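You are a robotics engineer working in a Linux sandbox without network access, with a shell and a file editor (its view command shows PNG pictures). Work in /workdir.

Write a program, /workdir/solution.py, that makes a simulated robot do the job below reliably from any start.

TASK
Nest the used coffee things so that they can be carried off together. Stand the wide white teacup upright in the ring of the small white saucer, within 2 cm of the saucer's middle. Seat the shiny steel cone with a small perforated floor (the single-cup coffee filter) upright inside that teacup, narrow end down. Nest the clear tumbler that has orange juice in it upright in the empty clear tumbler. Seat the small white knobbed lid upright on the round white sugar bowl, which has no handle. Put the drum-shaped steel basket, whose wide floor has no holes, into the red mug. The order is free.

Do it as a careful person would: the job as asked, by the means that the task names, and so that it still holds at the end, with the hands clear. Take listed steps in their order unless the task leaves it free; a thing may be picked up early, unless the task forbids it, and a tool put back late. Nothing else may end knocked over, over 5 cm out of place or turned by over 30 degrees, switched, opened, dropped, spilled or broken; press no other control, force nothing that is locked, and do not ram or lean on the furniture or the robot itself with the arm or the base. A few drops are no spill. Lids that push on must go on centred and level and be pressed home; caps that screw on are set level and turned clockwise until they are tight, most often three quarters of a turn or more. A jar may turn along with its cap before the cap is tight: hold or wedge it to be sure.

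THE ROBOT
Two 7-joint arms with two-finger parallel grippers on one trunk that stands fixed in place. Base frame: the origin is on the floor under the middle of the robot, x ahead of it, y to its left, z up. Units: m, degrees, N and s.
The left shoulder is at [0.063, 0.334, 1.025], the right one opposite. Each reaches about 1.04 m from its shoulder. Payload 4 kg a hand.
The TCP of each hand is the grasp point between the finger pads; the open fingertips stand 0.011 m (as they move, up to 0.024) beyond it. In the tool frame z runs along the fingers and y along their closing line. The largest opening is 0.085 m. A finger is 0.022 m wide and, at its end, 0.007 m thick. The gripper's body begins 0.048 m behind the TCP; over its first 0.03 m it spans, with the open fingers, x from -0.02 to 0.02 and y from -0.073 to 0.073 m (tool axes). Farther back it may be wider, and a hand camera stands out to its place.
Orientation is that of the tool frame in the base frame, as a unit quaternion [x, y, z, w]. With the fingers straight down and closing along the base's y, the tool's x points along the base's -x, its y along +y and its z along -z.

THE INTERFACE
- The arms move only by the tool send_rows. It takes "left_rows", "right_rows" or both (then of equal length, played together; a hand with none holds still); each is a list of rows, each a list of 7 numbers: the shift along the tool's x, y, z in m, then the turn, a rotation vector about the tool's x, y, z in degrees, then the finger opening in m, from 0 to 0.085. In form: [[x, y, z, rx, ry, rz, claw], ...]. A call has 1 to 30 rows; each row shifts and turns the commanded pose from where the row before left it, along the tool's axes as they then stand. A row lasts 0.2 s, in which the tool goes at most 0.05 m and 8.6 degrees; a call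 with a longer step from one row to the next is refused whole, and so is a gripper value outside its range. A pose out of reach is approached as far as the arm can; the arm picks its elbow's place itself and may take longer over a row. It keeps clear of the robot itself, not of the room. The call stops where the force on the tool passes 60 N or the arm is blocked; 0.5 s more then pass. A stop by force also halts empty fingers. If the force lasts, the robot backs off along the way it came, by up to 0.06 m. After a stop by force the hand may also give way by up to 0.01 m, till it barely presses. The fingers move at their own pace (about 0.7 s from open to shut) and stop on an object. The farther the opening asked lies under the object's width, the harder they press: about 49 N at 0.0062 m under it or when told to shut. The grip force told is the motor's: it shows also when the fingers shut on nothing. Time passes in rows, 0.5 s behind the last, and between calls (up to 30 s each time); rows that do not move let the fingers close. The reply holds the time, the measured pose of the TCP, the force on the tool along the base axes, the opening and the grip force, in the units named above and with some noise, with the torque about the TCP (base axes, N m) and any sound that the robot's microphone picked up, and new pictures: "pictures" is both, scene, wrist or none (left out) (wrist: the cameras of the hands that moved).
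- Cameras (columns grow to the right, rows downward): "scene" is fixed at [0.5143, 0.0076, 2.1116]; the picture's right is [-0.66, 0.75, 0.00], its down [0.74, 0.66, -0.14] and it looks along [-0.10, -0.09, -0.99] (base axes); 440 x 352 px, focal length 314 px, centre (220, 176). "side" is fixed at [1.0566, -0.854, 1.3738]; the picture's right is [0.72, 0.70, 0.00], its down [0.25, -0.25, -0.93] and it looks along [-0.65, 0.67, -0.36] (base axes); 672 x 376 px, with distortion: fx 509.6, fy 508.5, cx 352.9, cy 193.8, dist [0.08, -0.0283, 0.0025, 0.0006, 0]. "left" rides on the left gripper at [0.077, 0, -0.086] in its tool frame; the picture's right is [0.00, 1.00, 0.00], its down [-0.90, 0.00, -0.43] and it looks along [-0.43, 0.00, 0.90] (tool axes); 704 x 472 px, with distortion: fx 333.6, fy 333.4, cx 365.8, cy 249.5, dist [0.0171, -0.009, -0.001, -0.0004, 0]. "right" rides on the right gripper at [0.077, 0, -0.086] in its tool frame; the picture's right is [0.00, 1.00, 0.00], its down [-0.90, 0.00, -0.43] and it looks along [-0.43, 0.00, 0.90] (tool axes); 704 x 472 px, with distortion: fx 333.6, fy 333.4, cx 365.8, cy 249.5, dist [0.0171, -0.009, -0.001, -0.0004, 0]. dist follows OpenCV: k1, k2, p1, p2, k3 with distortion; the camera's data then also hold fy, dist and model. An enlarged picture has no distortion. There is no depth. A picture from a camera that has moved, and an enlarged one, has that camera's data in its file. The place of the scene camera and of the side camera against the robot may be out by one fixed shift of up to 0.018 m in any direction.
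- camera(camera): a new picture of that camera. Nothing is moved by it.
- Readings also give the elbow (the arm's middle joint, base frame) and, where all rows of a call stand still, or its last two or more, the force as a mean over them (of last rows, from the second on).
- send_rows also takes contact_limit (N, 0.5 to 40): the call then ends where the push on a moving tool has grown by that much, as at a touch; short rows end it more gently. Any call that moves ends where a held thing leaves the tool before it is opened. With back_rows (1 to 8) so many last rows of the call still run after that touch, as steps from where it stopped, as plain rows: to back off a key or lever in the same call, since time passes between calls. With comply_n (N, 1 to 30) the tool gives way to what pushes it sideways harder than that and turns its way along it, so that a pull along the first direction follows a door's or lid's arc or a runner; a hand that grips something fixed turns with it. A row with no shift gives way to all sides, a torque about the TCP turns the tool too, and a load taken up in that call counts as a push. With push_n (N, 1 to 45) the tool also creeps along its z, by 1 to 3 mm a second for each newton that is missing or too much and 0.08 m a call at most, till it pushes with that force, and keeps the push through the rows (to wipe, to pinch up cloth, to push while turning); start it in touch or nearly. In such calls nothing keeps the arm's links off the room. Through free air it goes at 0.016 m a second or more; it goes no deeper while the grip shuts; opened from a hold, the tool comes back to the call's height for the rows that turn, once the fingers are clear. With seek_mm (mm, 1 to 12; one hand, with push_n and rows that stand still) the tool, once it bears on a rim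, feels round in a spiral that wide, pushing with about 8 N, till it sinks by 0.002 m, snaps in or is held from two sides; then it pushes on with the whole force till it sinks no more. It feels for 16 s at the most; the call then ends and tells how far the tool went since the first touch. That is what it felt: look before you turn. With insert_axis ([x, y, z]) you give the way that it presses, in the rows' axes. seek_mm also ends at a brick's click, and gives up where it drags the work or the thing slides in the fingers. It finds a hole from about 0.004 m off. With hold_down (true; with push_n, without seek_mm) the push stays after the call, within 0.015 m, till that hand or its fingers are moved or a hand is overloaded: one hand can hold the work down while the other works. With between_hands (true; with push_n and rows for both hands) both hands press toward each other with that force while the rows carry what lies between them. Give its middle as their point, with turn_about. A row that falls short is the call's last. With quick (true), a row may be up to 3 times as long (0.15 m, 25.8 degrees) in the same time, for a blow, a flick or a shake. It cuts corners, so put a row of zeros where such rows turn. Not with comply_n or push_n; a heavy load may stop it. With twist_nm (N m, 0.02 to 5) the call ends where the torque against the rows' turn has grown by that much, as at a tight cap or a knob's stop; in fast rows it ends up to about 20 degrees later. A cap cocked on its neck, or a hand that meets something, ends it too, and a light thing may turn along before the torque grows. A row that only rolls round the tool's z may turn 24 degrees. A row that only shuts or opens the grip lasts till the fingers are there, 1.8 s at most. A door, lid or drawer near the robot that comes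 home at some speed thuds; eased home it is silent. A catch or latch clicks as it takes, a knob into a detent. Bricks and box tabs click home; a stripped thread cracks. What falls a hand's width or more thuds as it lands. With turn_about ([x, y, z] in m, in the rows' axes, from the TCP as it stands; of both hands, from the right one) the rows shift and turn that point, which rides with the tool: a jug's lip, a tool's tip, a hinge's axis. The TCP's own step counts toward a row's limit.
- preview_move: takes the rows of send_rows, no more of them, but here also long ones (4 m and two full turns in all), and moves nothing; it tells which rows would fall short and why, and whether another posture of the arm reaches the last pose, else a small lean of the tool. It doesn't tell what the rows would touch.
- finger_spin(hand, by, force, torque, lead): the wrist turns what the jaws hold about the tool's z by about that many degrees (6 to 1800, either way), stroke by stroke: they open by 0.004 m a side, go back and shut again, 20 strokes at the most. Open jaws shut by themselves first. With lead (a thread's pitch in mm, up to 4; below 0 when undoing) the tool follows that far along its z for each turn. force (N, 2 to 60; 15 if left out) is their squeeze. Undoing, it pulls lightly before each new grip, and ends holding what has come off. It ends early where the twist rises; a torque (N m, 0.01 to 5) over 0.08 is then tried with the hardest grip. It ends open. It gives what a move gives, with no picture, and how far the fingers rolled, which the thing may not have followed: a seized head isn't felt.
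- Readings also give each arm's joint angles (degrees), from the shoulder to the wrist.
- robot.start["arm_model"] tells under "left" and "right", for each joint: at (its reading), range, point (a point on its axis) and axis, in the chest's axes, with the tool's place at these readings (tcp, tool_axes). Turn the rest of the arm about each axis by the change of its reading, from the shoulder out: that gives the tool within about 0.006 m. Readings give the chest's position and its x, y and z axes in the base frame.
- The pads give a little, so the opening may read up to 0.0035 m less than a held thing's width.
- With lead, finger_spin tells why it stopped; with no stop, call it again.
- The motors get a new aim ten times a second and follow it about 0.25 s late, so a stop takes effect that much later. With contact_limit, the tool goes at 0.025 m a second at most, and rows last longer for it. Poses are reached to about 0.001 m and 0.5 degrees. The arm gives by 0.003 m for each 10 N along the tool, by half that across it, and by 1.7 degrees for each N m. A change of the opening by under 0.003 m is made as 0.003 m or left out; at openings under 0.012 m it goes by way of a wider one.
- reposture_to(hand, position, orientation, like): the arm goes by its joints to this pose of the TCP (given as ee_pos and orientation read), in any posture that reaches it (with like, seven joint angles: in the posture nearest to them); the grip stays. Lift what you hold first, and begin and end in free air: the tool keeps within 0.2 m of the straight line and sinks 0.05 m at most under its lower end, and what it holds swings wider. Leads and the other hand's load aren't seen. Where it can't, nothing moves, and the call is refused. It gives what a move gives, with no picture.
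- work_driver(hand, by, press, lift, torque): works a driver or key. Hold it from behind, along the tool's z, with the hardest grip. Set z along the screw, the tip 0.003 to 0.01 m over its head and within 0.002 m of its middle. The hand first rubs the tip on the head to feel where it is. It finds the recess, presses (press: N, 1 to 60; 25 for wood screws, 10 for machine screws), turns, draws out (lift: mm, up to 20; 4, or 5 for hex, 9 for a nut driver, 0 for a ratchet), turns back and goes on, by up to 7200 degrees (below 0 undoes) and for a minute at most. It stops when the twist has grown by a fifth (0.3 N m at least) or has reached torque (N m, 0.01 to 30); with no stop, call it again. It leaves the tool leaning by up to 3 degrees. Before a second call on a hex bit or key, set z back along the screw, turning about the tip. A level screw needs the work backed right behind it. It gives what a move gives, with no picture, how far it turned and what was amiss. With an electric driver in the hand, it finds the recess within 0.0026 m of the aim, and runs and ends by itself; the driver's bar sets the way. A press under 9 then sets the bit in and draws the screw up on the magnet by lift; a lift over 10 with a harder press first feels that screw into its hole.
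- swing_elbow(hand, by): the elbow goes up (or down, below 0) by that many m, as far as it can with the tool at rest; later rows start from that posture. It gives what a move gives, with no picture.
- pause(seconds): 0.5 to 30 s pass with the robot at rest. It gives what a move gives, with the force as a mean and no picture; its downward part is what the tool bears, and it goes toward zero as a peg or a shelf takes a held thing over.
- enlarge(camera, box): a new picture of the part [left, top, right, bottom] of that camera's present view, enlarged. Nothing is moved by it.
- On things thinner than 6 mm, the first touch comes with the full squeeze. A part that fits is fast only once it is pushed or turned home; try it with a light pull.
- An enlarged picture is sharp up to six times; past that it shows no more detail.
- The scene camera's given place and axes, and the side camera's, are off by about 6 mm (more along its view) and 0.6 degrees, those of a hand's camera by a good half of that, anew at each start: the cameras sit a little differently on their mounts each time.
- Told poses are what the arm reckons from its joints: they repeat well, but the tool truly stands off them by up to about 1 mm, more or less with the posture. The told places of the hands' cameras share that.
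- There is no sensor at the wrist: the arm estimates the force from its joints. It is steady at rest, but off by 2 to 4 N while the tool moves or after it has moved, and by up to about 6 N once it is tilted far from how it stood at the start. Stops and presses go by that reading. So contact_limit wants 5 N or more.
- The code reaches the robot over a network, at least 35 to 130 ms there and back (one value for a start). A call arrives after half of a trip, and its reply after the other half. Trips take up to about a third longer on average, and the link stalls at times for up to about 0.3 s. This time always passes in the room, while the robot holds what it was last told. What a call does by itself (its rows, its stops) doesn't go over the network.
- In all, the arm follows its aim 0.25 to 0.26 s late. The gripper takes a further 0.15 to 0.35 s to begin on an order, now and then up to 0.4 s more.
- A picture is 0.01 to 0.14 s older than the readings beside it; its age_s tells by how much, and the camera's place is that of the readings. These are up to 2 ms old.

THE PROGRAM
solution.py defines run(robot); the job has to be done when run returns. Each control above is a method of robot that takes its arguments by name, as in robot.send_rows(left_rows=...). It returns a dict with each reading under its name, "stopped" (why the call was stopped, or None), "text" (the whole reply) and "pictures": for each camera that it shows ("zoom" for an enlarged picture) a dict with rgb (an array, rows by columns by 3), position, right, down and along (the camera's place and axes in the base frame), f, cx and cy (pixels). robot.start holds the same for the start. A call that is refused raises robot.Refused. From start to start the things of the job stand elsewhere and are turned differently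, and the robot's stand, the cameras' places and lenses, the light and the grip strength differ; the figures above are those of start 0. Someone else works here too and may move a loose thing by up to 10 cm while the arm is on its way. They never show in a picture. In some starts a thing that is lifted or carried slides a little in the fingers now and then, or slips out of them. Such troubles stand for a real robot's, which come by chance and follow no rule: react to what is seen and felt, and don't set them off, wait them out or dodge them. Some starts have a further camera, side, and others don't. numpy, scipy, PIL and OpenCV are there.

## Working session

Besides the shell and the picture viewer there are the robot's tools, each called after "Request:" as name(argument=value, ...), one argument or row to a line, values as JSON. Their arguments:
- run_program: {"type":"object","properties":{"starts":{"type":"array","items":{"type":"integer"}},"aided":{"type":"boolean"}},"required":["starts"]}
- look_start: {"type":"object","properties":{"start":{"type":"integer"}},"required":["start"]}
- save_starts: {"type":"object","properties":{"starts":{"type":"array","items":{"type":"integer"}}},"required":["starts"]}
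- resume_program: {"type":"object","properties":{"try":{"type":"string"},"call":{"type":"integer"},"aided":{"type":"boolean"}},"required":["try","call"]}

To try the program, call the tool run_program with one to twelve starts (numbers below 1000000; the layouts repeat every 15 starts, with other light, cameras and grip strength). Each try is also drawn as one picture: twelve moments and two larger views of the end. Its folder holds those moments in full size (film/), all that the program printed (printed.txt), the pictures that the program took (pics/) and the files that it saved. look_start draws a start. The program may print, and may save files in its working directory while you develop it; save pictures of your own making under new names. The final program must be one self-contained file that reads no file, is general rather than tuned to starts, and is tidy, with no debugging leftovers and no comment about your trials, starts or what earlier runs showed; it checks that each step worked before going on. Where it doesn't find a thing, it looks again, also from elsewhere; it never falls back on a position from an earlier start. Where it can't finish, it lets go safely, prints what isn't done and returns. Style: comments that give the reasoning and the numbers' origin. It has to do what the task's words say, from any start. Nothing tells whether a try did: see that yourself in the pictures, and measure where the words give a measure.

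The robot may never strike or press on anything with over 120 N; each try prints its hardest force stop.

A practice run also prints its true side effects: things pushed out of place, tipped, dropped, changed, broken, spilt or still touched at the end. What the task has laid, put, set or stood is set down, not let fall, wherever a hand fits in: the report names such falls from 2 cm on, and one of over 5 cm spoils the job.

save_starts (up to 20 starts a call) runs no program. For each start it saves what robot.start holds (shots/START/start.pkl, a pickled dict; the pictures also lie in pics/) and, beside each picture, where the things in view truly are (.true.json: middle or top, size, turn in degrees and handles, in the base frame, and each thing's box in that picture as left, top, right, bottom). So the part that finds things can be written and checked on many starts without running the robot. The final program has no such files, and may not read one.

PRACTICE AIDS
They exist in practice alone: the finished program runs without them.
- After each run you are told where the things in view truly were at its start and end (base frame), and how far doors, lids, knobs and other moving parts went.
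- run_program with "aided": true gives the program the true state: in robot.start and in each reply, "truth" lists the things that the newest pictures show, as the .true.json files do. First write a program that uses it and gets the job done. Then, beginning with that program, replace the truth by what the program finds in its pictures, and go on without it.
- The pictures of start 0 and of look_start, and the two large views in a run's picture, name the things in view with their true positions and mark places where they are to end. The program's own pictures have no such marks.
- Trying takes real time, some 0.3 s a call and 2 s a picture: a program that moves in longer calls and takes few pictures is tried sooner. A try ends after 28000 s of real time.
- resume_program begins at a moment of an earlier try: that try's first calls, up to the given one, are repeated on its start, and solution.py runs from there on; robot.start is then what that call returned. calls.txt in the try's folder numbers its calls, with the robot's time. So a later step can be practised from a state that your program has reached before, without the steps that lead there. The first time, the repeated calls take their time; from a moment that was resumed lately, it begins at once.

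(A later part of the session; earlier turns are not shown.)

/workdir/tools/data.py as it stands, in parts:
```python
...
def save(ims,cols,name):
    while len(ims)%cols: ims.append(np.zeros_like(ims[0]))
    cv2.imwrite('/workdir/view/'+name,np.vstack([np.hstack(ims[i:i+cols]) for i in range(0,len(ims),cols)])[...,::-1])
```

View /tmp/s2009.png

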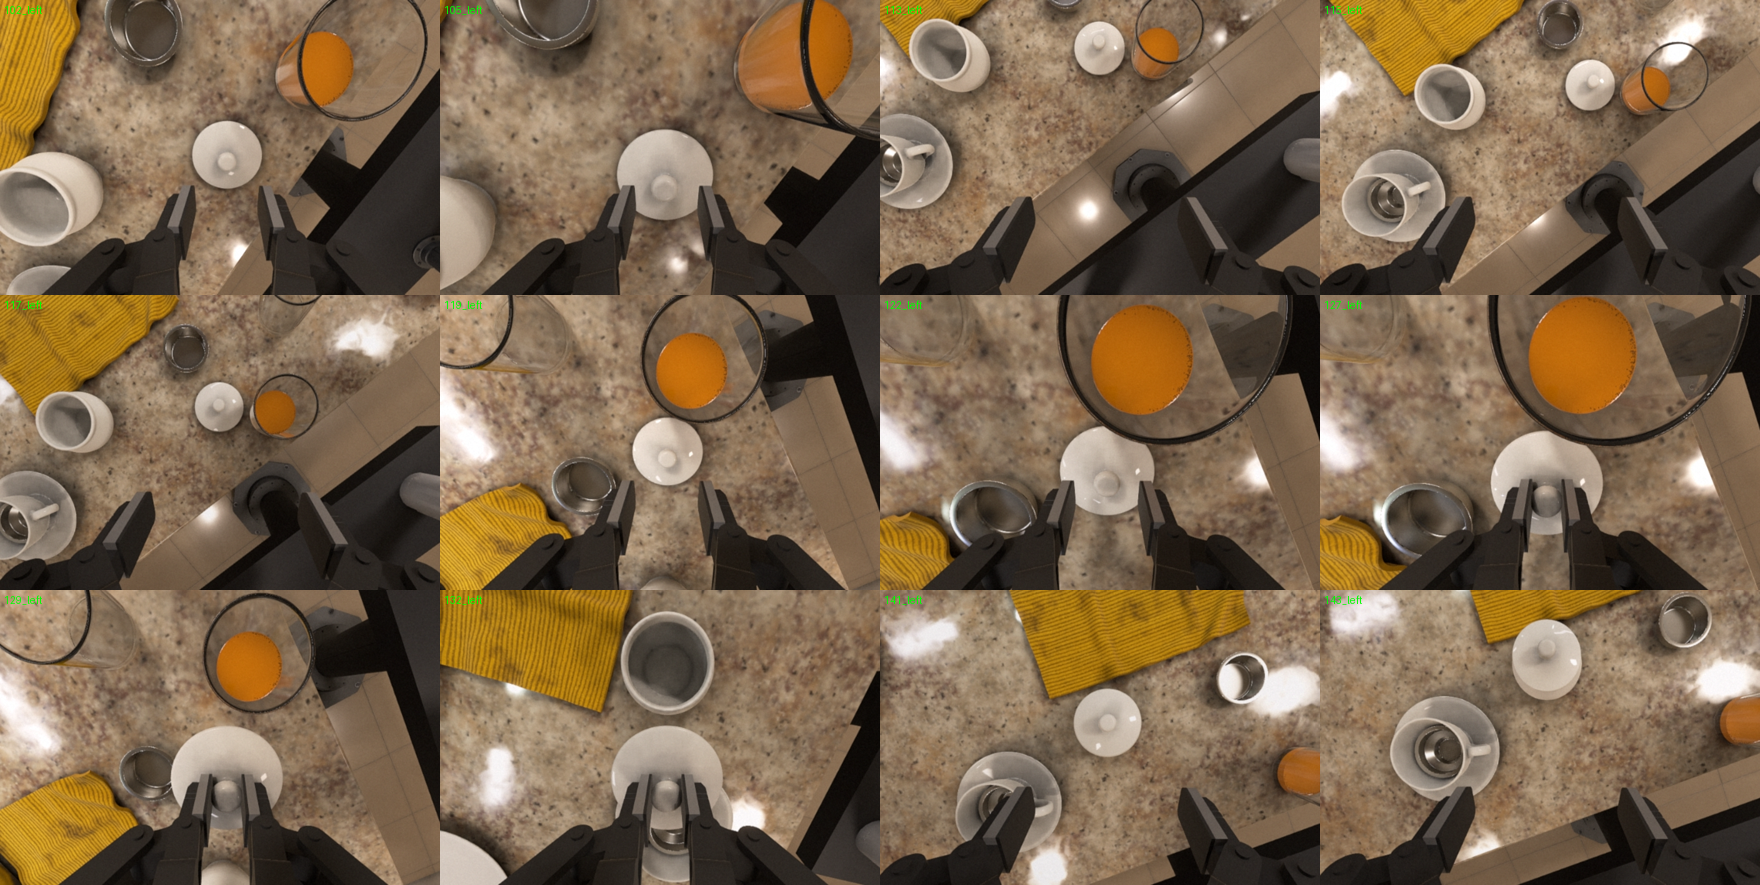

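View /tmp/s2007.png

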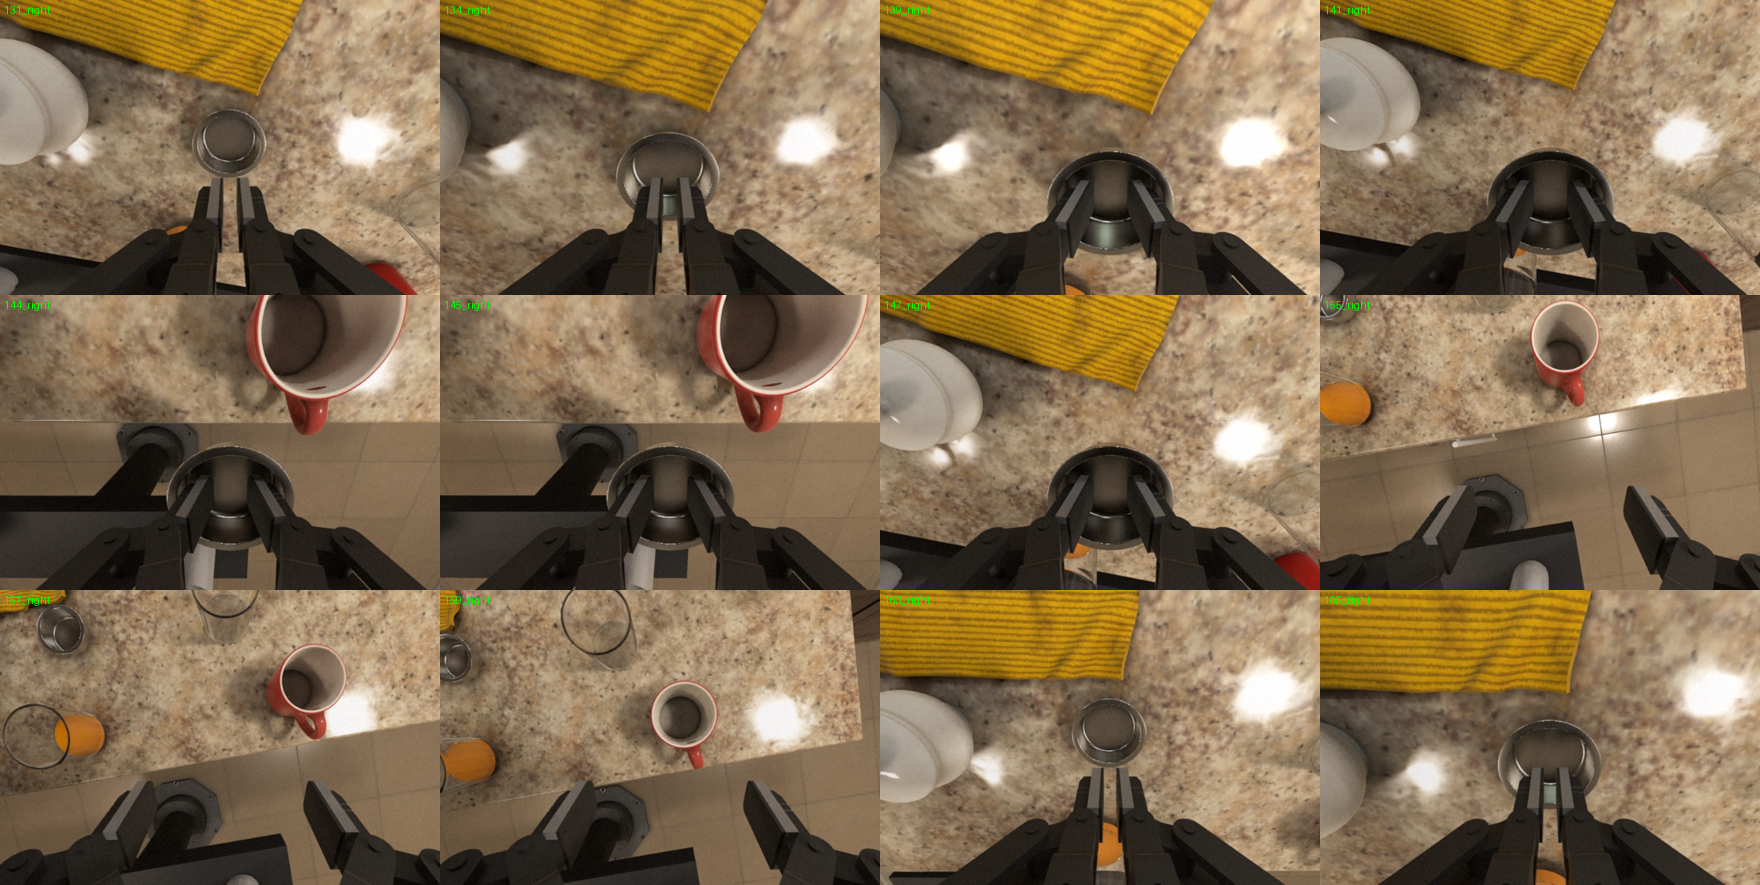

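Request:
run_program(
  starts=[2012,2013,2014,2015,2016,2017,2018,2019,2020,2021,2022,2023],
  aided=false,
)

```text
start 2012: the program ran to its end; ended at 313 s after 200 calls; force stops 0; side effects: none; picture: runs/053_start2012/film.png
truly, at the start (base frame, m): teacup middle [0.375, 0.248, 0.941], turned -90.0 degrees; saucer middle [0.522, 0.191, 0.92], turned 0.0 degrees; single filter basket middle [0.388, 0.072, 0.923], turned -169.0 degrees; teacup top [0.375, 0.26, 0.917], turned -90.0 degrees; sugar bowl lid middle [0.41, -0.07, 0.928], turned -90.0 degrees; sugar bowl middle [0.547, -0.008, 0.942], turned -71.0 degrees; tumbler middle [0.477, -0.186, 0.956], turned 99.0 degrees; tumbler middle [0.457, -0.319, 0.956], turned -105.0 degrees; blind filter basket middle [0.57, -0.25, 0.922], turned -90.0 degrees; mug middle [0.494, -0.49, 0.957], turned -54.0 degrees
truly, at the end (base frame, m): teacup middle [0.522, 0.18, 0.947], turned -89.0 degrees; saucer middle [0.522, 0.191, 0.92], turned 0.0 degrees; single filter basket middle [0.522, 0.191, 0.936], turned -168.0 degrees; teacup top [0.522, 0.192, 0.923], turned -89.0 degrees; sugar bowl lid middle [0.547, -0.008, 0.986], turned -75.0 degrees; sugar bowl middle [0.547, -0.008, 0.942], turned -71.0 degrees; tumbler middle [0.455, -0.319, 1.029], turned 105.0 degrees; tumbler middle [0.457, -0.319, 0.956], turned -105.0 degrees; blind filter basket middle [0.483, -0.479, 0.936], turned -91.0 degrees; mug middle [0.494, -0.49, 0.957], turned -54.0 degrees; grinder brush middle [0.627, 0.651, 0.92], turned -88.0 degrees; sponge middle [0.645, -0.67, 0.926]; teaspoon middle [0.645, 0.47, 0.917], turned -87.0 degrees; steel milk jug middle [0.71, -0.54, 0.965], turned 110.0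 degrees
truly, parts that move: power button slides from 0 (shut) to 2 (open) mm: -0 at the start, -0 to -0 on the way, -0 at the end; one-cup button slides from 0 (shut) to 2 (open) mm: -0 at the start, -0 to -0 on the way, -0 at the end; grind size dial turns from 0 (shut) to 120 (open) degrees: 60 at the start, 60 to 60 on the way, 60 at the end; two-cup button slides from 0 (shut) to 2 (open) mm: -0 at the start, -0 to -0 on the way, -0 at the end; hot water button slides from 0 (shut) to 2 (open) mm: -0 at the start, -0 to -0 on the way, -0 at the end; kitchen scale tare button slides from 0 (shut) to 2 (open) mm: -0 at the start, -0 to -0 on the way, -0 at the end; steam knob turns from 0 (shut) to 90 (open) degrees: 0 at the start, 0 to 0 on the way, 0 at the end; steam wand turns from 0 (shut) to 38 (open) degrees: -0 at the start, -0 to -0 on the way, -0 at the end
Setback: the teacup is not where it was.

start 2013: the program ran to its end; ended at 282 s after 187 calls; force stops 0; side effects: none; picture: runs/053_start2013/film.png
truly, at the start (base frame, m): teacup middle [0.549, 0.385, 0.941], turned -90.0 degrees; saucer middle [0.572, 0.196, 0.92], turned -179.0 degrees; single filter basket middle [0.436, 0.122, 0.923], turned 163.0 degrees; teacup top [0.549, 0.397, 0.917], turned -90.0 degrees; sugar bowl lid middle [0.441, 0.01, 0.928], turned -55.0 degrees; sugar bowl middle [0.584, 0.03, 0.942], turned -126.0 degrees; tumbler middle [0.433, -0.182, 0.956], turned -66.0 degrees; tumbler middle [0.578, -0.377, 0.956], turned -139.0 degrees; blind filter basket middle [0.587, -0.176, 0.922], turned 151.0 degrees; mug middle [0.445, -0.437, 0.957], turned 103.0 degrees
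truly, at the end (base frame, m): teacup middle [0.572, 0.182, 0.947], turned -90.0 degrees; saucer middle [0.572, 0.196, 0.92], turned -179.0 degrees; single filter basket middle [0.572, 0.194, 0.936], turned 165.0 degrees; teacup top [0.572, 0.194, 0.923], turned -90.0 degrees; sugar bowl lid middle [0.584, 0.029, 0.986], turned -47.0 degrees; sugar bowl middle [0.584, 0.03, 0.942], turned -126.0 degrees; tumbler middle [0.578, -0.377, 1.03], turned -70.0 degrees; tumbler middle [0.578, -0.377, 0.956], turned -139.0 degrees; blind filter basket middle [0.452, -0.454, 0.935], turned 133.0 degrees; mug middle [0.445, -0.437, 0.957], turned 104.0 degrees; sponge middle [0.695, -0.62, 0.926]; teaspoon middle [0.695, 0.52, 0.917], turned -87.0 degrees; grinder brush middle [0.677, 0.701, 0.92], turned -88.0 degrees
truly, parts that move: grind size dial turns from 0 (shut) to 120 (open) degrees: 60 at the start, 60 to 60 on the way, 60 at the end; steam knob turns from 0 (shut) to 90 (open) degrees: 0 at the start, 0 to 0 on the way, 0 at the end; kitchen scale tare button slides from 0 (shut) to 2 (open) mm: -0 at the start, -0 to -0 on the way, -0 at the end; steam wand turns from 0 (shut) to 38 (open) degrees: -0 at the start, -0 to -0 on the way, -0 at the end
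Setback: the lid is not where it was.

start 2014: the program ran to its end; ended at 289 s after 185 calls; force stops 0; side effects: none; picture: runs/053_start2014/film.png
truly, at the start (base frame, m): teacup middle [0.447, 0.538, 0.941], turned -90.0 degrees; saucer middle [0.669, 0.279, 0.92], turned -89.0 degrees; single filter basket middle [0.449, 0.158, 0.923], turned 78.0 degrees; teacup top [0.447, 0.55, 0.917], turned -90.0 degrees; sugar bowl lid middle [0.478, 0.044, 0.928], turned -144.0 degrees; sugar bowl middle [0.6, 0.03, 0.942], turned -90.0 degrees; tumbler middle [0.446, -0.113, 0.956], turned 73.0 degrees; tumbler middle [0.481, -0.452, 0.956], turned -17.0 degrees; blind filter basket middle [0.603, -0.088, 0.922], turned 113.0 degrees; mug middle [0.595, -0.29, 0.957], turned -155.0 degrees
truly, at the end (base frame, m): teacup middle [0.666, 0.27, 0.947], turned -106.0 degrees; saucer middle [0.669, 0.279, 0.92], turned -89.0 degrees; single filter basket middle [0.67, 0.281, 0.936], turned 78.0 degrees; teacup top [0.669, 0.282, 0.923], turned -106.0 degrees; sugar bowl lid middle [0.6, 0.029, 0.986], turned -114.0 degrees; sugar bowl middle [0.6, 0.03, 0.942], turned -90.0 degrees; tumbler middle [0.481, -0.452, 1.03], turned 58.0 degrees; tumbler middle [0.481, -0.452, 0.956], turned -18.0 degrees; blind filter basket middle [0.611, -0.282, 0.965], turned 158.0 degrees; mug middle [0.595, -0.29, 0.957], turned -155.0 degrees; sponge middle [0.695, -0.57, 0.926]; teaspoon middle [0.695, 0.57, 0.917], turned -87.0 degrees
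truly, parts that move: one-cup button slides from 0 (shut) to 2 (open) mm: -0 at the start, -0 to -0 on the way, -0 at the end; power button slides from 0 (shut) to 2 (open) mm: -0 at the start, -0 to -0 on the way, -0 at the end; two-cup button slides from 0 (shut) to 2 (open) mm: -0 at the start, -0 to -0 on the way, -0 at the end; hot water button slides from 0 (shut) to 2 (open) mm: -0 at the start, -0 to -0 on the way, -0 at the end; grind size dial turns from 0 (shut) to 120 (open) degrees: 60 at the start, 60 to 60 on the way, 60 at the end; kitchen scale tare button slides from 0 (shut) to 2 (open) mm: -0 at the start, -0 to -0 on the way, -0 at the end; steam knob turns from 0 (shut) to 90 (open) degrees: 0 at the start, 0 to 0 on the way, 0 at the end; top drawer slides from 0 (shut) to 475 (open) mm: 0 at the start, 0 to 0 on the way, 0 at the end
Setback: the lid is not where it was.

start 2015: the program ran to its end; ended at 301 s after 191 calls; force stops 0; side effects: none; picture: runs/053_start2015/film.png
truly, at the start (base frame, m): teacup middle [0.444, 0.386, 0.941], turned -90.0 degrees; saucer middle [0.578, 0.157, 0.92], turned 5.0 degrees; single filter basket middle [0.432, 0.061, 0.923], turned -26.0 degrees; teacup top [0.444, 0.398, 0.917], turned -90.0 degrees; sugar bowl lid middle [0.46, -0.07, 0.928], turned -90.0 degrees; sugar bowl middle [0.584, -0.018, 0.942], turned -33.0 degrees; tumbler middle [0.519, -0.17, 0.956], turned 5.0 degrees; tumbler middle [0.477, -0.492, 0.956], turned 140.0 degrees; blind filter basket middle [0.626, -0.219, 0.922], turned -3.0 degrees; mug middle [0.55, -0.366, 0.957], turned 9.0 degrees
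truly, at the end (base frame, m): teacup middle [0.577, 0.145, 0.947], turned -103.0 degrees; saucer middle [0.578, 0.157, 0.92], turned 5.0 degrees; single filter basket middle [0.579, 0.156, 0.936], turned -25.0 degrees; teacup top [0.579, 0.157, 0.923], turned -103.0 degrees; sugar bowl lid middle [0.584, -0.018, 0.986], turned -60.0 degrees; sugar bowl middle [0.584, -0.018, 0.942], turned -33.0 degrees; tumbler middle [0.477, -0.492, 1.03], turned -11.0 degrees; tumbler middle [0.477, -0.492, 0.956], turned 140.0 degrees; blind filter basket middle [0.533, -0.372, 0.935], turned 8.0 degrees; mug middle [0.549, -0.366, 0.957], turned 11.0 degrees; grinder brush middle [0.677, 0.651, 0.92], turned -88.0 degrees; sponge middle [0.695, -0.67, 0.926]
truly, parts that move: power button slides from 0 (shut) to 2 (open) mm: -0 at the start, -0 to -0 on the way, -0 at the end; one-cup button slides from 0 (shut) to 2 (open) mm: -0 at the start, -0 to -0 on the way, -0 at the end; two-cup button slides from 0 (shut) to 2 (open) mm: -0 at the start, -0 to -0 on the way, -0 at the end; hot water button slides from 0 (shut) to 2 (open) mm: -0 at the start, -0 to -0 on the way, -0 at the end; kitchen scale tare button slides from 0 (shut) to 2 (open) mm: -0 at the start, -0 to -0 on the way, -0 at the end; steam knob turns from 0 (shut) to 90 (open) degrees: 0 at the start, 0 to 0 on the way, 0 at the end; steam wand turns from 0 (shut) to 38 (open) degrees: -0 at the start, -0 to -0 on the way, -0 at the end
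Setback: the right arm was stopped: stopped in row 5 (right hand): the held thing left the tool; the commanded pose is now the measured one.

start 2016: the program ran to its end; ended at 279 s after 176 calls; force stops 0; side effects: none; picture: runs/053_start2016/film.png
truly, at the start (base frame, m): teacup middle [0.428, 0.287, 0.941], turned -90.0 degrees; saucer middle [0.58, 0.18, 0.92], turned -90.0 degrees; single filter basket middle [0.449, 0.059, 0.923], turned -79.0 degrees; teacup top [0.428, 0.299, 0.917], turned -90.0 degrees; sugar bowl lid middle [0.423, -0.077, 0.928], turned -170.0 degrees; sugar bowl middle [0.58, -0.04, 0.942], turned 5.0 degrees; tumbler middle [0.489, -0.219, 0.956], turned -173.0 degrees; tumbler middle [0.453, -0.47, 0.956], turned -74.0 degrees; blind filter basket middle [0.622, -0.158, 0.922], turned 95.0 degrees; mug middle [0.566, -0.619, 0.957], turned 71.0 degrees
truly, at the end (base frame, m): teacup middle [0.58, 0.168, 0.947], turned -90.0 degrees; saucer middle [0.58, 0.18, 0.92], turned -90.0 degrees; single filter basket middle [0.579, 0.179, 0.936], turned -78.0 degrees; teacup top [0.58, 0.18, 0.923], turned -90.0 degrees; sugar bowl lid middle [0.581, -0.04, 0.986], turned -170.0 degrees; sugar bowl middle [0.58, -0.04, 0.942], turned 5.0 degrees; tumbler middle [0.453, -0.47, 1.03], turned -179.0 degrees; tumbler middle [0.453, -0.471, 0.956], turned -74.0 degrees; blind filter basket middle [0.56, -0.636, 0.965], turned 111.0 degrees; mug middle [0.566, -0.619, 0.957], turned 71.0 degrees; grinder brush middle [0.677, 0.651, 0.92], turned -88.0 degrees; sponge middle [0.695, -0.67, 0.926]
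truly, parts that move: power button slides from 0 (shut) to 2 (open) mm: -0 at the start, -0 to -0 on the way, -0 at the end; one-cup button slides from 0 (shut) to 2 (open) mm: -0 at the start, -0 to -0 on the way, -0 at the end; two-cup button slides from 0 (shut) to 2 (open) mm: -0 at the start, -0 to -0 on the way, -0 at the end; grind size dial turns from 0 (shut) to 120 (open) degrees: 60 at the start, 60 to 60 on the way, 60 at the end; hot water button slides from 0 (shut) to 2 (open) mm: -0 at the start, -0 to -0 on the way, -0 at the end; grind button slides from 0 (shut) to 2 (open) mm: -0 at the start, -0 to -0 on the way, -0 at the end; kitchen scale tare button slides from 0 (shut) to 2 (open) mm: -0 at the start, -0 to -0 on the way, -0 at the end; steam knob turns from 0 (shut) to 90 (open) degrees: 0 at the start, 0 to 0 on the way, 0 at the end

start 2017: the program ran to its end; ended at 279 s after 175 calls; force stops 0; side effects: none; picture: runs/053_start2017/film.png
truly, at the start (base frame, m): teacup middle [0.455, 0.646, 0.941], turned -90.0 degrees; saucer middle [0.654, 0.388, 0.92], turned -172.0 degrees; single filter basket middle [0.602, 0.144, 0.923], turned -81.0 degrees; teacup top [0.455, 0.658, 0.917], turned -90.0 degrees; sugar bowl lid middle [0.436, 0.049, 0.928], turned -126.0 degrees; sugar bowl middle [0.567, 0.027, 0.942], turned 15.0 degrees; tumbler middle [0.46, -0.112, 0.956], turned -144.0 degrees; tumbler middle [0.437, -0.244, 0.956], turned -14.0 degrees; blind filter basket middle [0.609, -0.098, 0.922], turned 114.0 degrees; mug middle [0.505, -0.371, 0.957], turned -30.0 degrees; yellow microfibre cloth middle [0.773, 0.025, 0.915], its own corners [[0.682, 0.179, 0.916], [0.673, -0.114, 0.925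], [0.867, -0.13, 0.914], [0.874, 0.173, 0.913]], 98% lying open
truly, at the end (base frame, m): teacup middle [0.651, 0.378, 0.947], turned -108.0 degrees; saucer middle [0.654, 0.388, 0.92], turned -172.0 degrees; single filter basket middle [0.654, 0.39, 0.936], turned -65.0 degrees; teacup top [0.655, 0.389, 0.923], turned -108.0 degrees; sugar bowl lid middle [0.567, 0.026, 0.986], turned -127.0 degrees; sugar bowl middle [0.567, 0.027, 0.942], turned 15.0 degrees; tumbler middle [0.437, -0.244, 1.03], turned -143.0 degrees; tumbler middle [0.437, -0.244, 0.956], turned -14.0 degrees; blind filter basket middle [0.49, -0.361, 0.965], turned 128.0 degrees; mug middle [0.505, -0.371, 0.957], turned -30.0 degrees; sponge middle [0.695, -0.57, 0.926]; teaspoon middle [0.695, 0.57, 0.917], turned -87.0 degrees
truly, parts that move: one-cup button slides from 0 (shut) to 2 (open) mm: -0 at the start, -0 to -0 on the way, -0 at the end; power button slides from 0 (shut) to 2 (open) mm: -0 at the start, -0 to -0 on the way, -0 at the end; two-cup button slides from 0 (shut) to 2 (open) mm: -0 at the start, -0 to -0 on the way, -0 at the end; hot water button slides from 0 (shut) to 2 (open) mm: -0 at the start, -0 to -0 on the way, -0 at the end; grind size dial turns from 0 (shut) to 120 (open) degrees: 60 at the start, 60 to 60 on the way, 60 at the end; kitchen scale tare button slides from 0 (shut) to 2 (open) mm: -0 at the start, -0 to -0 on the way, -0 at the end; steam knob turns from 0 (shut) to 90 (open) degrees: 0 at the start, 0 to 0 on the way, 0 at the end; top drawer slides from 0 (shut) to 475 (open) mm: 0 at the start, 0 to 0 on the way, 0 at the end

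start 2018: the program ran to its end; ended at 288 s after 185 calls; force stops 0; side effects: none; picture: runs/053_start2018/film.png
truly, at the start (base frame, m): teacup middle [0.536, 0.519, 0.941], turned -90.0 degrees; saucer middle [0.58, 0.18, 0.92], turned -90.0 degrees; single filter basket middle [0.614, 0.041, 0.923], turned -49.0 degrees; teacup top [0.536, 0.531, 0.917], turned -90.0 degrees; sugar bowl lid middle [0.443, 0.032, 0.928], turned -89.0 degrees; sugar bowl middle [0.594, -0.123, 0.942], turned 4.0 degrees; tumbler middle [0.49, -0.188, 0.956], turned -179.0 degrees; tumbler middle [0.629, -0.404, 0.956], turned -150.0 degrees; blind filter basket middle [0.62, -0.239, 0.922], turned -3.0 degrees; mug middle [0.531, -0.555, 0.957], turned 33.0 degrees
truly, at the end (base frame, m): teacup middle [0.576, 0.169, 0.947], turned -117.0 degrees; saucer middle [0.58, 0.18, 0.92], turned -90.0 degrees; single filter basket middle [0.581, 0.18, 0.936], turned -49.0 degrees; teacup top [0.582, 0.18, 0.923], turned -117.0 degrees; sugar bowl lid middle [0.594, -0.124, 0.986], turned -88.0 degrees; sugar bowl middle [0.594, -0.123, 0.942], turned 4.0 degrees; tumbler middle [0.629, -0.404, 1.03], turned 167.0 degrees; tumbler middle [0.629, -0.404, 0.956], turned -150.0 degrees; blind filter basket middle [0.516, -0.565, 0.965], turned 29.0 degrees; mug middle [0.531, -0.555, 0.957], turned 33.0 degrees; grinder brush middle [0.677, 0.651, 0.92], turned -88.0 degrees; sponge middle [0.695, -0.67, 0.926]
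truly, parts that move: grind size dial turns from 0 (shut) to 120 (open) degrees: 60 at the start, 60 to 60 on the way, 60 at the end; hot water button slides from 0 (shut) to 2 (open) mm: -0 at the start, -0 to -0 on the way, -0 at the end; kitchen scale tare button slides from 0 (shut) to 2 (open) mm: -0 at the start, -0 to -0 on the way, -0 at the end; steam knob turns from 0 (shut) to 90 (open) degrees: 0 at the start, 0 to 0 on the way, 0 at the end; steam wand turns from 0 (shut) to 38 (open) degrees: -0 at the start, -0 to -0 on the way, -0 at the end
Setback: the teacup is not where it was.

start 2019: the program ran to its end; ended at 283 s after 188 calls; force stops 0; side effects: none; picture: runs/053_start2019/film.png
truly, at the start (base frame, m): teacup middle [0.631, 0.483, 0.941], turned -90.0 degrees; saucer middle [0.506, 0.295, 0.92], turned 90.0 degrees; single filter basket middle [0.553, 0.086, 0.923], turned 147.0 degrees; teacup top [0.631, 0.495, 0.917], turned -90.0 degrees; sugar bowl lid middle [0.51, -0.02, 0.928], turned -90.0 degrees; sugar bowl middle [0.67, 0.043, 0.942], turned 3.0 degrees; tumbler middle [0.497, -0.129, 0.956], turned 117.0 degrees; tumbler middle [0.524, -0.485, 0.956], turned -161.0 degrees; blind filter basket middle [0.655, -0.145, 0.922], turned 147.0 degrees; mug middle [0.635, -0.333, 0.957], turned 4.0 degrees
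truly, at the end (base frame, m): teacup middle [0.506, 0.283, 0.947], turned -93.0 degrees; saucer middle [0.506, 0.295, 0.92], turned 90.0 degrees; single filter basket middle [0.507, 0.295, 0.936], turned 148.0 degrees; teacup top [0.506, 0.295, 0.923], turned -93.0 degrees; sugar bowl lid middle [0.671, 0.043, 0.986], turned -60.0 degrees; sugar bowl middle [0.67, 0.043, 0.942], turned 3.0 degrees; tumbler middle [0.524, -0.485, 1.03], turned 102.0 degrees; tumbler middle [0.524, -0.485, 0.956], turned -160.0 degrees; blind filter basket middle [0.617, -0.334, 0.965], turned 134.0 degrees; mug middle [0.635, -0.333, 0.957], turned 4.0 degrees
truly, parts that move: power button slides from 0 (shut) to 2 (open) mm: -0 at the start, -0 to -0 on the way, -0 at the end; one-cup button slides from 0 (shut) to 2 (open) mm: -0 at the start, -0 to -0 on the way, -0 at the end; two-cup button slides from 0 (shut) to 2 (open) mm: -0 at the start, -0 to -0 on the way, -0 at the end; hot water button slides from 0 (shut) to 2 (open) mm: -0 at the start, -0 to -0 on the way, -0 at the end; grind size dial turns from 0 (shut) to 120 (open) degrees: 60 at the start, 60 to 60 on the way, 60 at the end; steam knob turns from 0 (shut) to 90 (open) degrees: 0 at the start, 0 to 0 on the way, 0 at the end; kitchen scale tare button slides from 0 (shut) to 2 (open) mm: -0 at the start, -0 to -0 on the way, -0 at the end; top drawer slides from 0 (shut) to 475 (open) mm: 0 at the start, 0 to 0 on the way, 0 at the end
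Setback: the lid was not between the fingers.

start 2020: the program ran to its end; ended at 269 s after 175 calls; force stops 0; side effects: none; picture: runs/053_start2020/film.png
truly, at the start (base frame, m): teacup middle [0.537, 0.575, 0.941], turned -90.0 degrees; saucer middle [0.487, 0.4, 0.92], turned -42.0 degrees; single filter basket middle [0.574, 0.039, 0.923], turned -158.0 degrees; teacup top [0.537, 0.587, 0.917], turned -90.0 degrees; sugar bowl lid middle [0.513, 0.203, 0.928], turned -21.0 degrees; sugar bowl middle [0.609, -0.072, 0.942], turned -97.0 degrees; tumbler middle [0.466, -0.128, 0.956], turned -75.0 degrees; tumbler middle [0.445, -0.403, 0.956], turned -107.0 degrees; blind filter basket middle [0.611, -0.189, 0.922], turned -51.0 degrees; mug middle [0.585, -0.462, 0.957], turned -36.0 degrees
truly, at the end (base frame, m): teacup middle [0.484, 0.389, 0.947], turned -103.0 degrees; saucer middle [0.487, 0.4, 0.92], turned -42.0 degrees; single filter basket middle [0.488, 0.4, 0.936], turned -145.0 degrees; teacup top [0.487, 0.4, 0.923], turned -103.0 degrees; sugar bowl lid middle [0.61, -0.072, 0.986], turned -21.0 degrees; sugar bowl middle [0.609, -0.072, 0.942], turned -97.0 degrees; tumbler middle [0.444, -0.403, 1.03], turned -82.0 degrees; tumbler middle [0.444, -0.404, 0.956], turned -106.0 degrees; blind filter basket middle [0.571, -0.451, 0.966], turned -5.0 degrees; mug middle [0.585, -0.462, 0.957], turned -36.0 degrees; sponge middle [0.695, -0.62, 0.926]; teaspoon middle [0.695, 0.52, 0.917], turned -87.0 degrees; grinder brush middle [0.677, 0.701, 0.92], turned -88.0 degrees
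truly, parts that move: power button slides from 0 (shut) to 2 (open) mm: -0 at the start, -0 to -0 on the way, -0 at the end; one-cup button slides from 0 (shut) to 2 (open) mm: -0 at the start, -0 to -0 on the way, -0 at the end; two-cup button slides from 0 (shut) to 2 (open) mm: -0 at the start, -0 to -0 on the way, -0 at the end; hot water button slides from 0 (shut) to 2 (open) mm: -0 at the start, -0 to -0 on the way, -0 at the end; grind size dial turns from 0 (shut) to 120 (open) degrees: 60 at the start, 60 to 60 on the way, 60 at the end; kitchen scale tare button slides from 0 (shut) to 2 (open) mm: -0 at the start, -0 to -0 on the way, -0 at the end; steam knob turns from 0 (shut) to 90 (open) degrees: 0 at the start, 0 to 0 on the way, 0 at the end; steam wand turns from 0 (shut) to 38 (open) degrees: -0 at the start, -0 to -0 on the way, -0 at the end

start 2021: the program ran to its end; ended at 279 s after 177 calls; force stops 0; side effects: none; picture: runs/053_start2021/film.png
truly, at the start (base frame, m): teacup middle [0.445, 0.489, 0.941], turned -90.0 degrees; saucer middle [0.458, 0.301, 0.92], turned -82.0 degrees; single filter basket middle [0.569, 0.083, 0.923], turned -94.0 degrees; teacup top [0.445, 0.501, 0.917], turned -90.0 degrees; sugar bowl lid middle [0.451, -0.02, 0.928], turned -1.0 degrees; sugar bowl middle [0.455, 0.152, 0.942], turned -4.0 degrees; tumbler middle [0.455, -0.159, 0.956], turned 72.0 degrees; tumbler middle [0.441, -0.421, 0.956], turned -19.0 degrees; blind filter basket middle [0.618, -0.169, 0.922], turned -84.0 degrees; mug middle [0.586, -0.464, 0.957], turned 27.0 degrees
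truly, at the end (base frame, m): teacup middle [0.458, 0.291, 0.947], turned -93.0 degrees; saucer middle [0.458, 0.301, 0.92], turned -82.0 degrees; single filter basket middle [0.458, 0.301, 0.936], turned -93.0 degrees; teacup top [0.458, 0.303, 0.923], turned -93.0 degrees; sugar bowl lid middle [0.455, 0.151, 0.986], turned -1.0 degrees; sugar bowl middle [0.455, 0.152, 0.942], turned -4.0 degrees; tumbler middle [0.44, -0.421, 1.03], turned 57.0 degrees; tumbler middle [0.44, -0.421, 0.956], turned -19.0 degrees; blind filter basket middle [0.573, -0.472, 0.935], turned -102.0 degrees; mug middle [0.586, -0.464, 0.957], turned 27.0 degrees; sponge middle [0.695, -0.62, 0.926]; teaspoon middle [0.695, 0.52, 0.917], turned -87.0 degrees; grinder brush middle [0.677, 0.701, 0.92], turned -88.0 degrees
truly, parts that move: power button slides from 0 (shut) to 2 (open) mm: -0 at the start, -0 to -0 on the way, -0 at the end; one-cup button slides from 0 (shut) to 2 (open) mm: -0 at the start, -0 to -0 on the way, -0 at the end; two-cup button slides from 0 (shut) to 2 (open) mm: -0 at the start, -0 to -0 on the way, -0 at the end; hot water button slides from 0 (shut) to 2 (open) mm: -0 at the start, -0 to -0 on the way, -0 at the end; grind size dial turns from 0 (shut) to 120 (open) degrees: 60 at the start, 60 to 60 on the way, 60 at the end; kitchen scale tare button slides from 0 (shut) to 2 (open) mm: -0 at the start, -0 to -0 on the way, -0 at the end; steam knob turns from 0 (shut) to 90 (open) degrees: 0 at the start, 0 to 0 on the way, 0 at the end; top drawer slides from 0 (shut) to 475 (open) mm: 0 at the start, 0 to 0 on the way, 0 at the end

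start 2022: the program ran to its end; ended at 355 s after 238 calls; force stops 0; side effects: none; picture: runs/053_start2022/film.png
truly, at the start (base frame, m): teacup middle [0.613, 0.372, 0.941], turned -90.0 degrees; saucer middle [0.737, 0.223, 0.92], turned -91.0 degrees; single filter basket middle [0.502, 0.141, 0.923], turned 131.0 degrees; teacup top [0.613, 0.384, 0.917], turned -90.0 degrees; sugar bowl lid middle [0.559, 0.0, 0.928], turned -111.0 degrees; sugar bowl middle [0.672, 0.018, 0.942], turned -179.0 degrees; tumbler middle [0.52, -0.138, 0.956], turned -127.0 degrees; tumbler middle [0.655, -0.394, 0.956], turned 166.0 degrees; blind filter basket middle [0.673, -0.151, 0.922], turned -80.0 degrees; mug middle [0.494, -0.415, 0.957], turned -173.0 degrees
truly, at the end (base frame, m): teacup middle [0.737, 0.21, 0.947], turned -95.0 degrees; saucer middle [0.737, 0.223, 0.92], turned -91.0 degrees; single filter basket middle [0.738, 0.222, 0.936], turned 124.0 degrees; teacup top [0.738, 0.222, 0.923], turned -95.0 degrees; sugar bowl lid middle [0.672, 0.017, 0.986], turned -110.0 degrees; sugar bowl middle [0.672, 0.018, 0.942], turned -179.0 degrees; tumbler middle [0.655, -0.395, 1.03], turned -142.0 degrees; tumbler middle [0.655, -0.394, 0.956], turned 166.0 degrees; blind filter basket middle [0.515, -0.414, 0.935], turned -93.0 degrees; mug middle [0.494, -0.415, 0.957], turned -173.0 degrees
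truly, parts that move: power button slides from 0 (shut) to 2 (open) mm: -0 at the start, -0 to -0 on the way, -0 at the end; hot water button slides from 0 (shut) to 2 (open) mm: -0 at the start, -0 to -0 on the way, -0 at the end; grind size dial turns from 0 (shut) to 120 (open) degrees: 60 at the start, 60 to 60 on the way, 60 at the end; steam knob turns from 0 (shut) to 90 (open) degrees: 0 at the start, 0 to 0 on the way, 0 at the end; kitchen scale tare button slides from 0 (shut) to 2 (open) mm: -0 at the start, -0 to -0 on the way, -0 at the end; grind button slides from 0 (shut) to 2 (open) mm: -0 at the start, -0 to -0 on the way, -0 at the end; steam wand turns from 0 (shut) to 38 (open) degrees: -0 at the start, -0 to -0 on the way, -0 at the end
Setback: the teacup is not where it was.
Setback: the cone filter is not where it was.

start 2023: the program ran to its end; ended at 281 s after 185 calls; force stops 0; side effects: none; picture: runs/053_start2023/film.png
truly, at the start (base frame, m): teacup middle [0.492, 0.46, 0.941], turned -90.0 degrees; saucer middle [0.58, 0.28, 0.92], turned -90.0 degrees; single filter basket middle [0.472, -0.011, 0.923], turned 105.0 degrees; teacup top [0.492, 0.472, 0.917], turned -90.0 degrees; sugar bowl lid middle [0.622, -0.07, 0.928], turned -99.0 degrees; sugar bowl middle [0.595, 0.054, 0.942], turned 25.0 degrees; tumbler middle [0.418, -0.131, 0.956], turned -90.0 degrees; tumbler middle [0.452, -0.239, 0.956], turned 83.0 degrees; blind filter basket middle [0.516, -0.137, 0.922], turned -22.0 degrees; mug middle [0.605, -0.39, 0.957], turned -75.0 degrees
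truly, at the end (base frame, m): teacup middle [0.575, 0.267, 0.947], turned -109.0 degrees; saucer middle [0.58, 0.28, 0.92], turned -90.0 degrees; single filter basket middle [0.579, 0.278, 0.936], turned 90.0 degrees; teacup top [0.579, 0.278, 0.923], turned -109.0 degrees; sugar bowl lid middle [0.596, 0.054, 0.986], turned -99.0 degrees; sugar bowl middle [0.595, 0.054, 0.942], turned 25.0 degrees; tumbler middle [0.452, -0.239, 1.03], turned -89.0 degrees; tumbler middle [0.452, -0.239, 0.956], turned 83.0 degrees; blind filter basket middle [0.6, -0.373, 0.964], turned -38.0 degrees; mug middle [0.605, -0.39, 0.957], turned -75.0 degrees; sponge middle [0.695, -0.57, 0.926]; teaspoon middle [0.695, 0.57, 0.917], turned -87.0 degrees
truly, parts that move: one-cup button slides from 0 (shut) to 2 (open) mm: -0 at the start, -0 to -0 on the way, -0 at the end; power button slides from 0 (shut) to 2 (open) mm: -0 at the start, -0 to -0 on the way, -0 at the end; two-cup button slides from 0 (shut) to 2 (open) mm: -0 at the start, -0 to -0 on the way, -0 at the end; hot water button slides from 0 (shut) to 2 (open) mm: -0 at the start, -0 to -0 on the way, -0 at the end; grind size dial turns from 0 (shut) to 120 (open) degrees: 60 at the start, 60 to 60 on the way, 60 at the end; kitchen scale tare button slides from 0 (shut) to 2 (open) mm: -0 at the start, -0 to -0 on the way, -0 at the end; steam knob turns from 0 (shut) to 90 (open) degrees: 0 at the start, 0 to 0 on the way, 0 at the end; steam wand turns from 0 (shut) to 38 (open) degrees: -0 at the start, -0 to -0 on the way, -0 at the end
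Setback: the teacup is not where it was.
```

```bash
cd /workdir && for s in 2012 2015 2022; do echo == $s; ls runs/053_start$s/pics | grep png | sed 's/.png//' | tr '\n' ' '; echo; done; cmp solution.py runs/053_start2023/solution.py && cmp solution.py runs/052_start2000/solution.py && echo same file
```

```text
== 2012
000_left 000_right 000_scene 000_side 006_left 008_left 010_left 013_left 015_left 018_left 020_left 026_right 029_right 031_right 033_right 036_right 039_right 041_right 047_left 049_left 051_left 054_left 056_left 058_left 061_left 067_left 069_left 071_left 081_left 083_left 085_left 088_left 093_left 096_left 098_left 103_left 108_left 110_left 114_right 116_right 122_right 124_right 126_right 135_right 137_right 141_right 143_right 148_right 150_right 153_right 157_right 163_right 165_right 167_right 169_right 175_right 177_right 179_right 199_right 203_right 205_right 208_right 210_right 212_right 214_right 216_right 218_right 223_left 225_left 227_left 229_left 
== 2015
000_left 000_right 000_scene 000_side 006_left 008_left 010_left 013_left 015_left 018_left 020_left 026_right 029_right 031_right 034_right 036_right 039_right 041_right 047_left 049_left 055_left 058_left 060_left 070_left 072_left 075_left 077_left 083_left 085_left 087_left 092_left 098_left 100_left 104_right 106_right 111_right 114_right 116_right 118_right 120_right 123_right 125_right 130_right 132_right 135_right 143_right 146_right 149_right 151_right 157_right 159_right 161_right 165_right 171_right 173_right 175_right 177_right 183_right 185_right 187_right 195_right 197_right 199_right 201_right 203_right 205_right 208_right 210_right 213_left 215_left 217_left 219_left 
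== 2022
000_left 000_right 000_scene 000_side 007_left 009_left 012_left 014_left 017_left 019_left 021_left 027_right 030_right 032_right 035_right 037_right 040_right 042_right 048_left 050_left 057_left 059_left 062_left 071_left 073_left 076_left 078_left 083_left 086_left 088_left 093_left 098_left 100_left 103_left 105_left 107_left 109_left 111_left 113_left 116_left 118_left 120_left 122_left 124_left 127_left 129_left 134_left 137_left 139_left 147_left 149_left 153_right 155_right 161_right 163_right 165_right 170_right 176_right 178_right 180_right 182_right 187_right 190_right 192_right 201_right 203_right 205_right 207_right 209_right 211_right 214_right 216_right 219_left 221_left 223_left 225_left 231_left 233_left 236_left 244_left 246_left 249_right 251_right 253_right 256_right 258_right 260_right 263_left 265_left 267_left 270_left 
same file
```

```bash
cd /workdir && cat > /tmp/sheet.py <<'E'
from PIL import Image, ImageDraw
def sheet(run, names, out, cols=4, w=400):
    ims=[]
    for n in names:
        im=Image.open(f'/workdir/runs/{run}/pics/{n}.png').convert('RGB'); im=im.resize((w,int(w*im.height/im.width)))
        ImageDraw.Draw(im).text((4,4),n,fill=(0,255,0)); ims.append(im)
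    h=ims[0].height; rows=-(-len(ims)//cols)
    S=Image.new('RGB',(cols*w,rows*h))
    for i,im in enumerate(ims): S.paste(im,((i%cols)*w,(i//cols)*h))
    S.save(out)
sheet('053_start2015',[f'{n}_right' for n in (104,106,111,114,116,118,120,123,125,130,132,135)],'/tmp/s2015.png')
sheet('053_start2022',[f'{n:03d}_left' for n in (76,78,83,86,88,93,98,100,103,105,107,109,111,113,116,118,120,122,124,127)],'/tmp/s2022.png')
sheet('053_start2012',[f'{n}_right' for n in (179,199,203,205,208,210)],'/tmp/s2012.png',cols=3,w=520)
E
python3 /tmp/sheet.py
```

```text
(no output)
```

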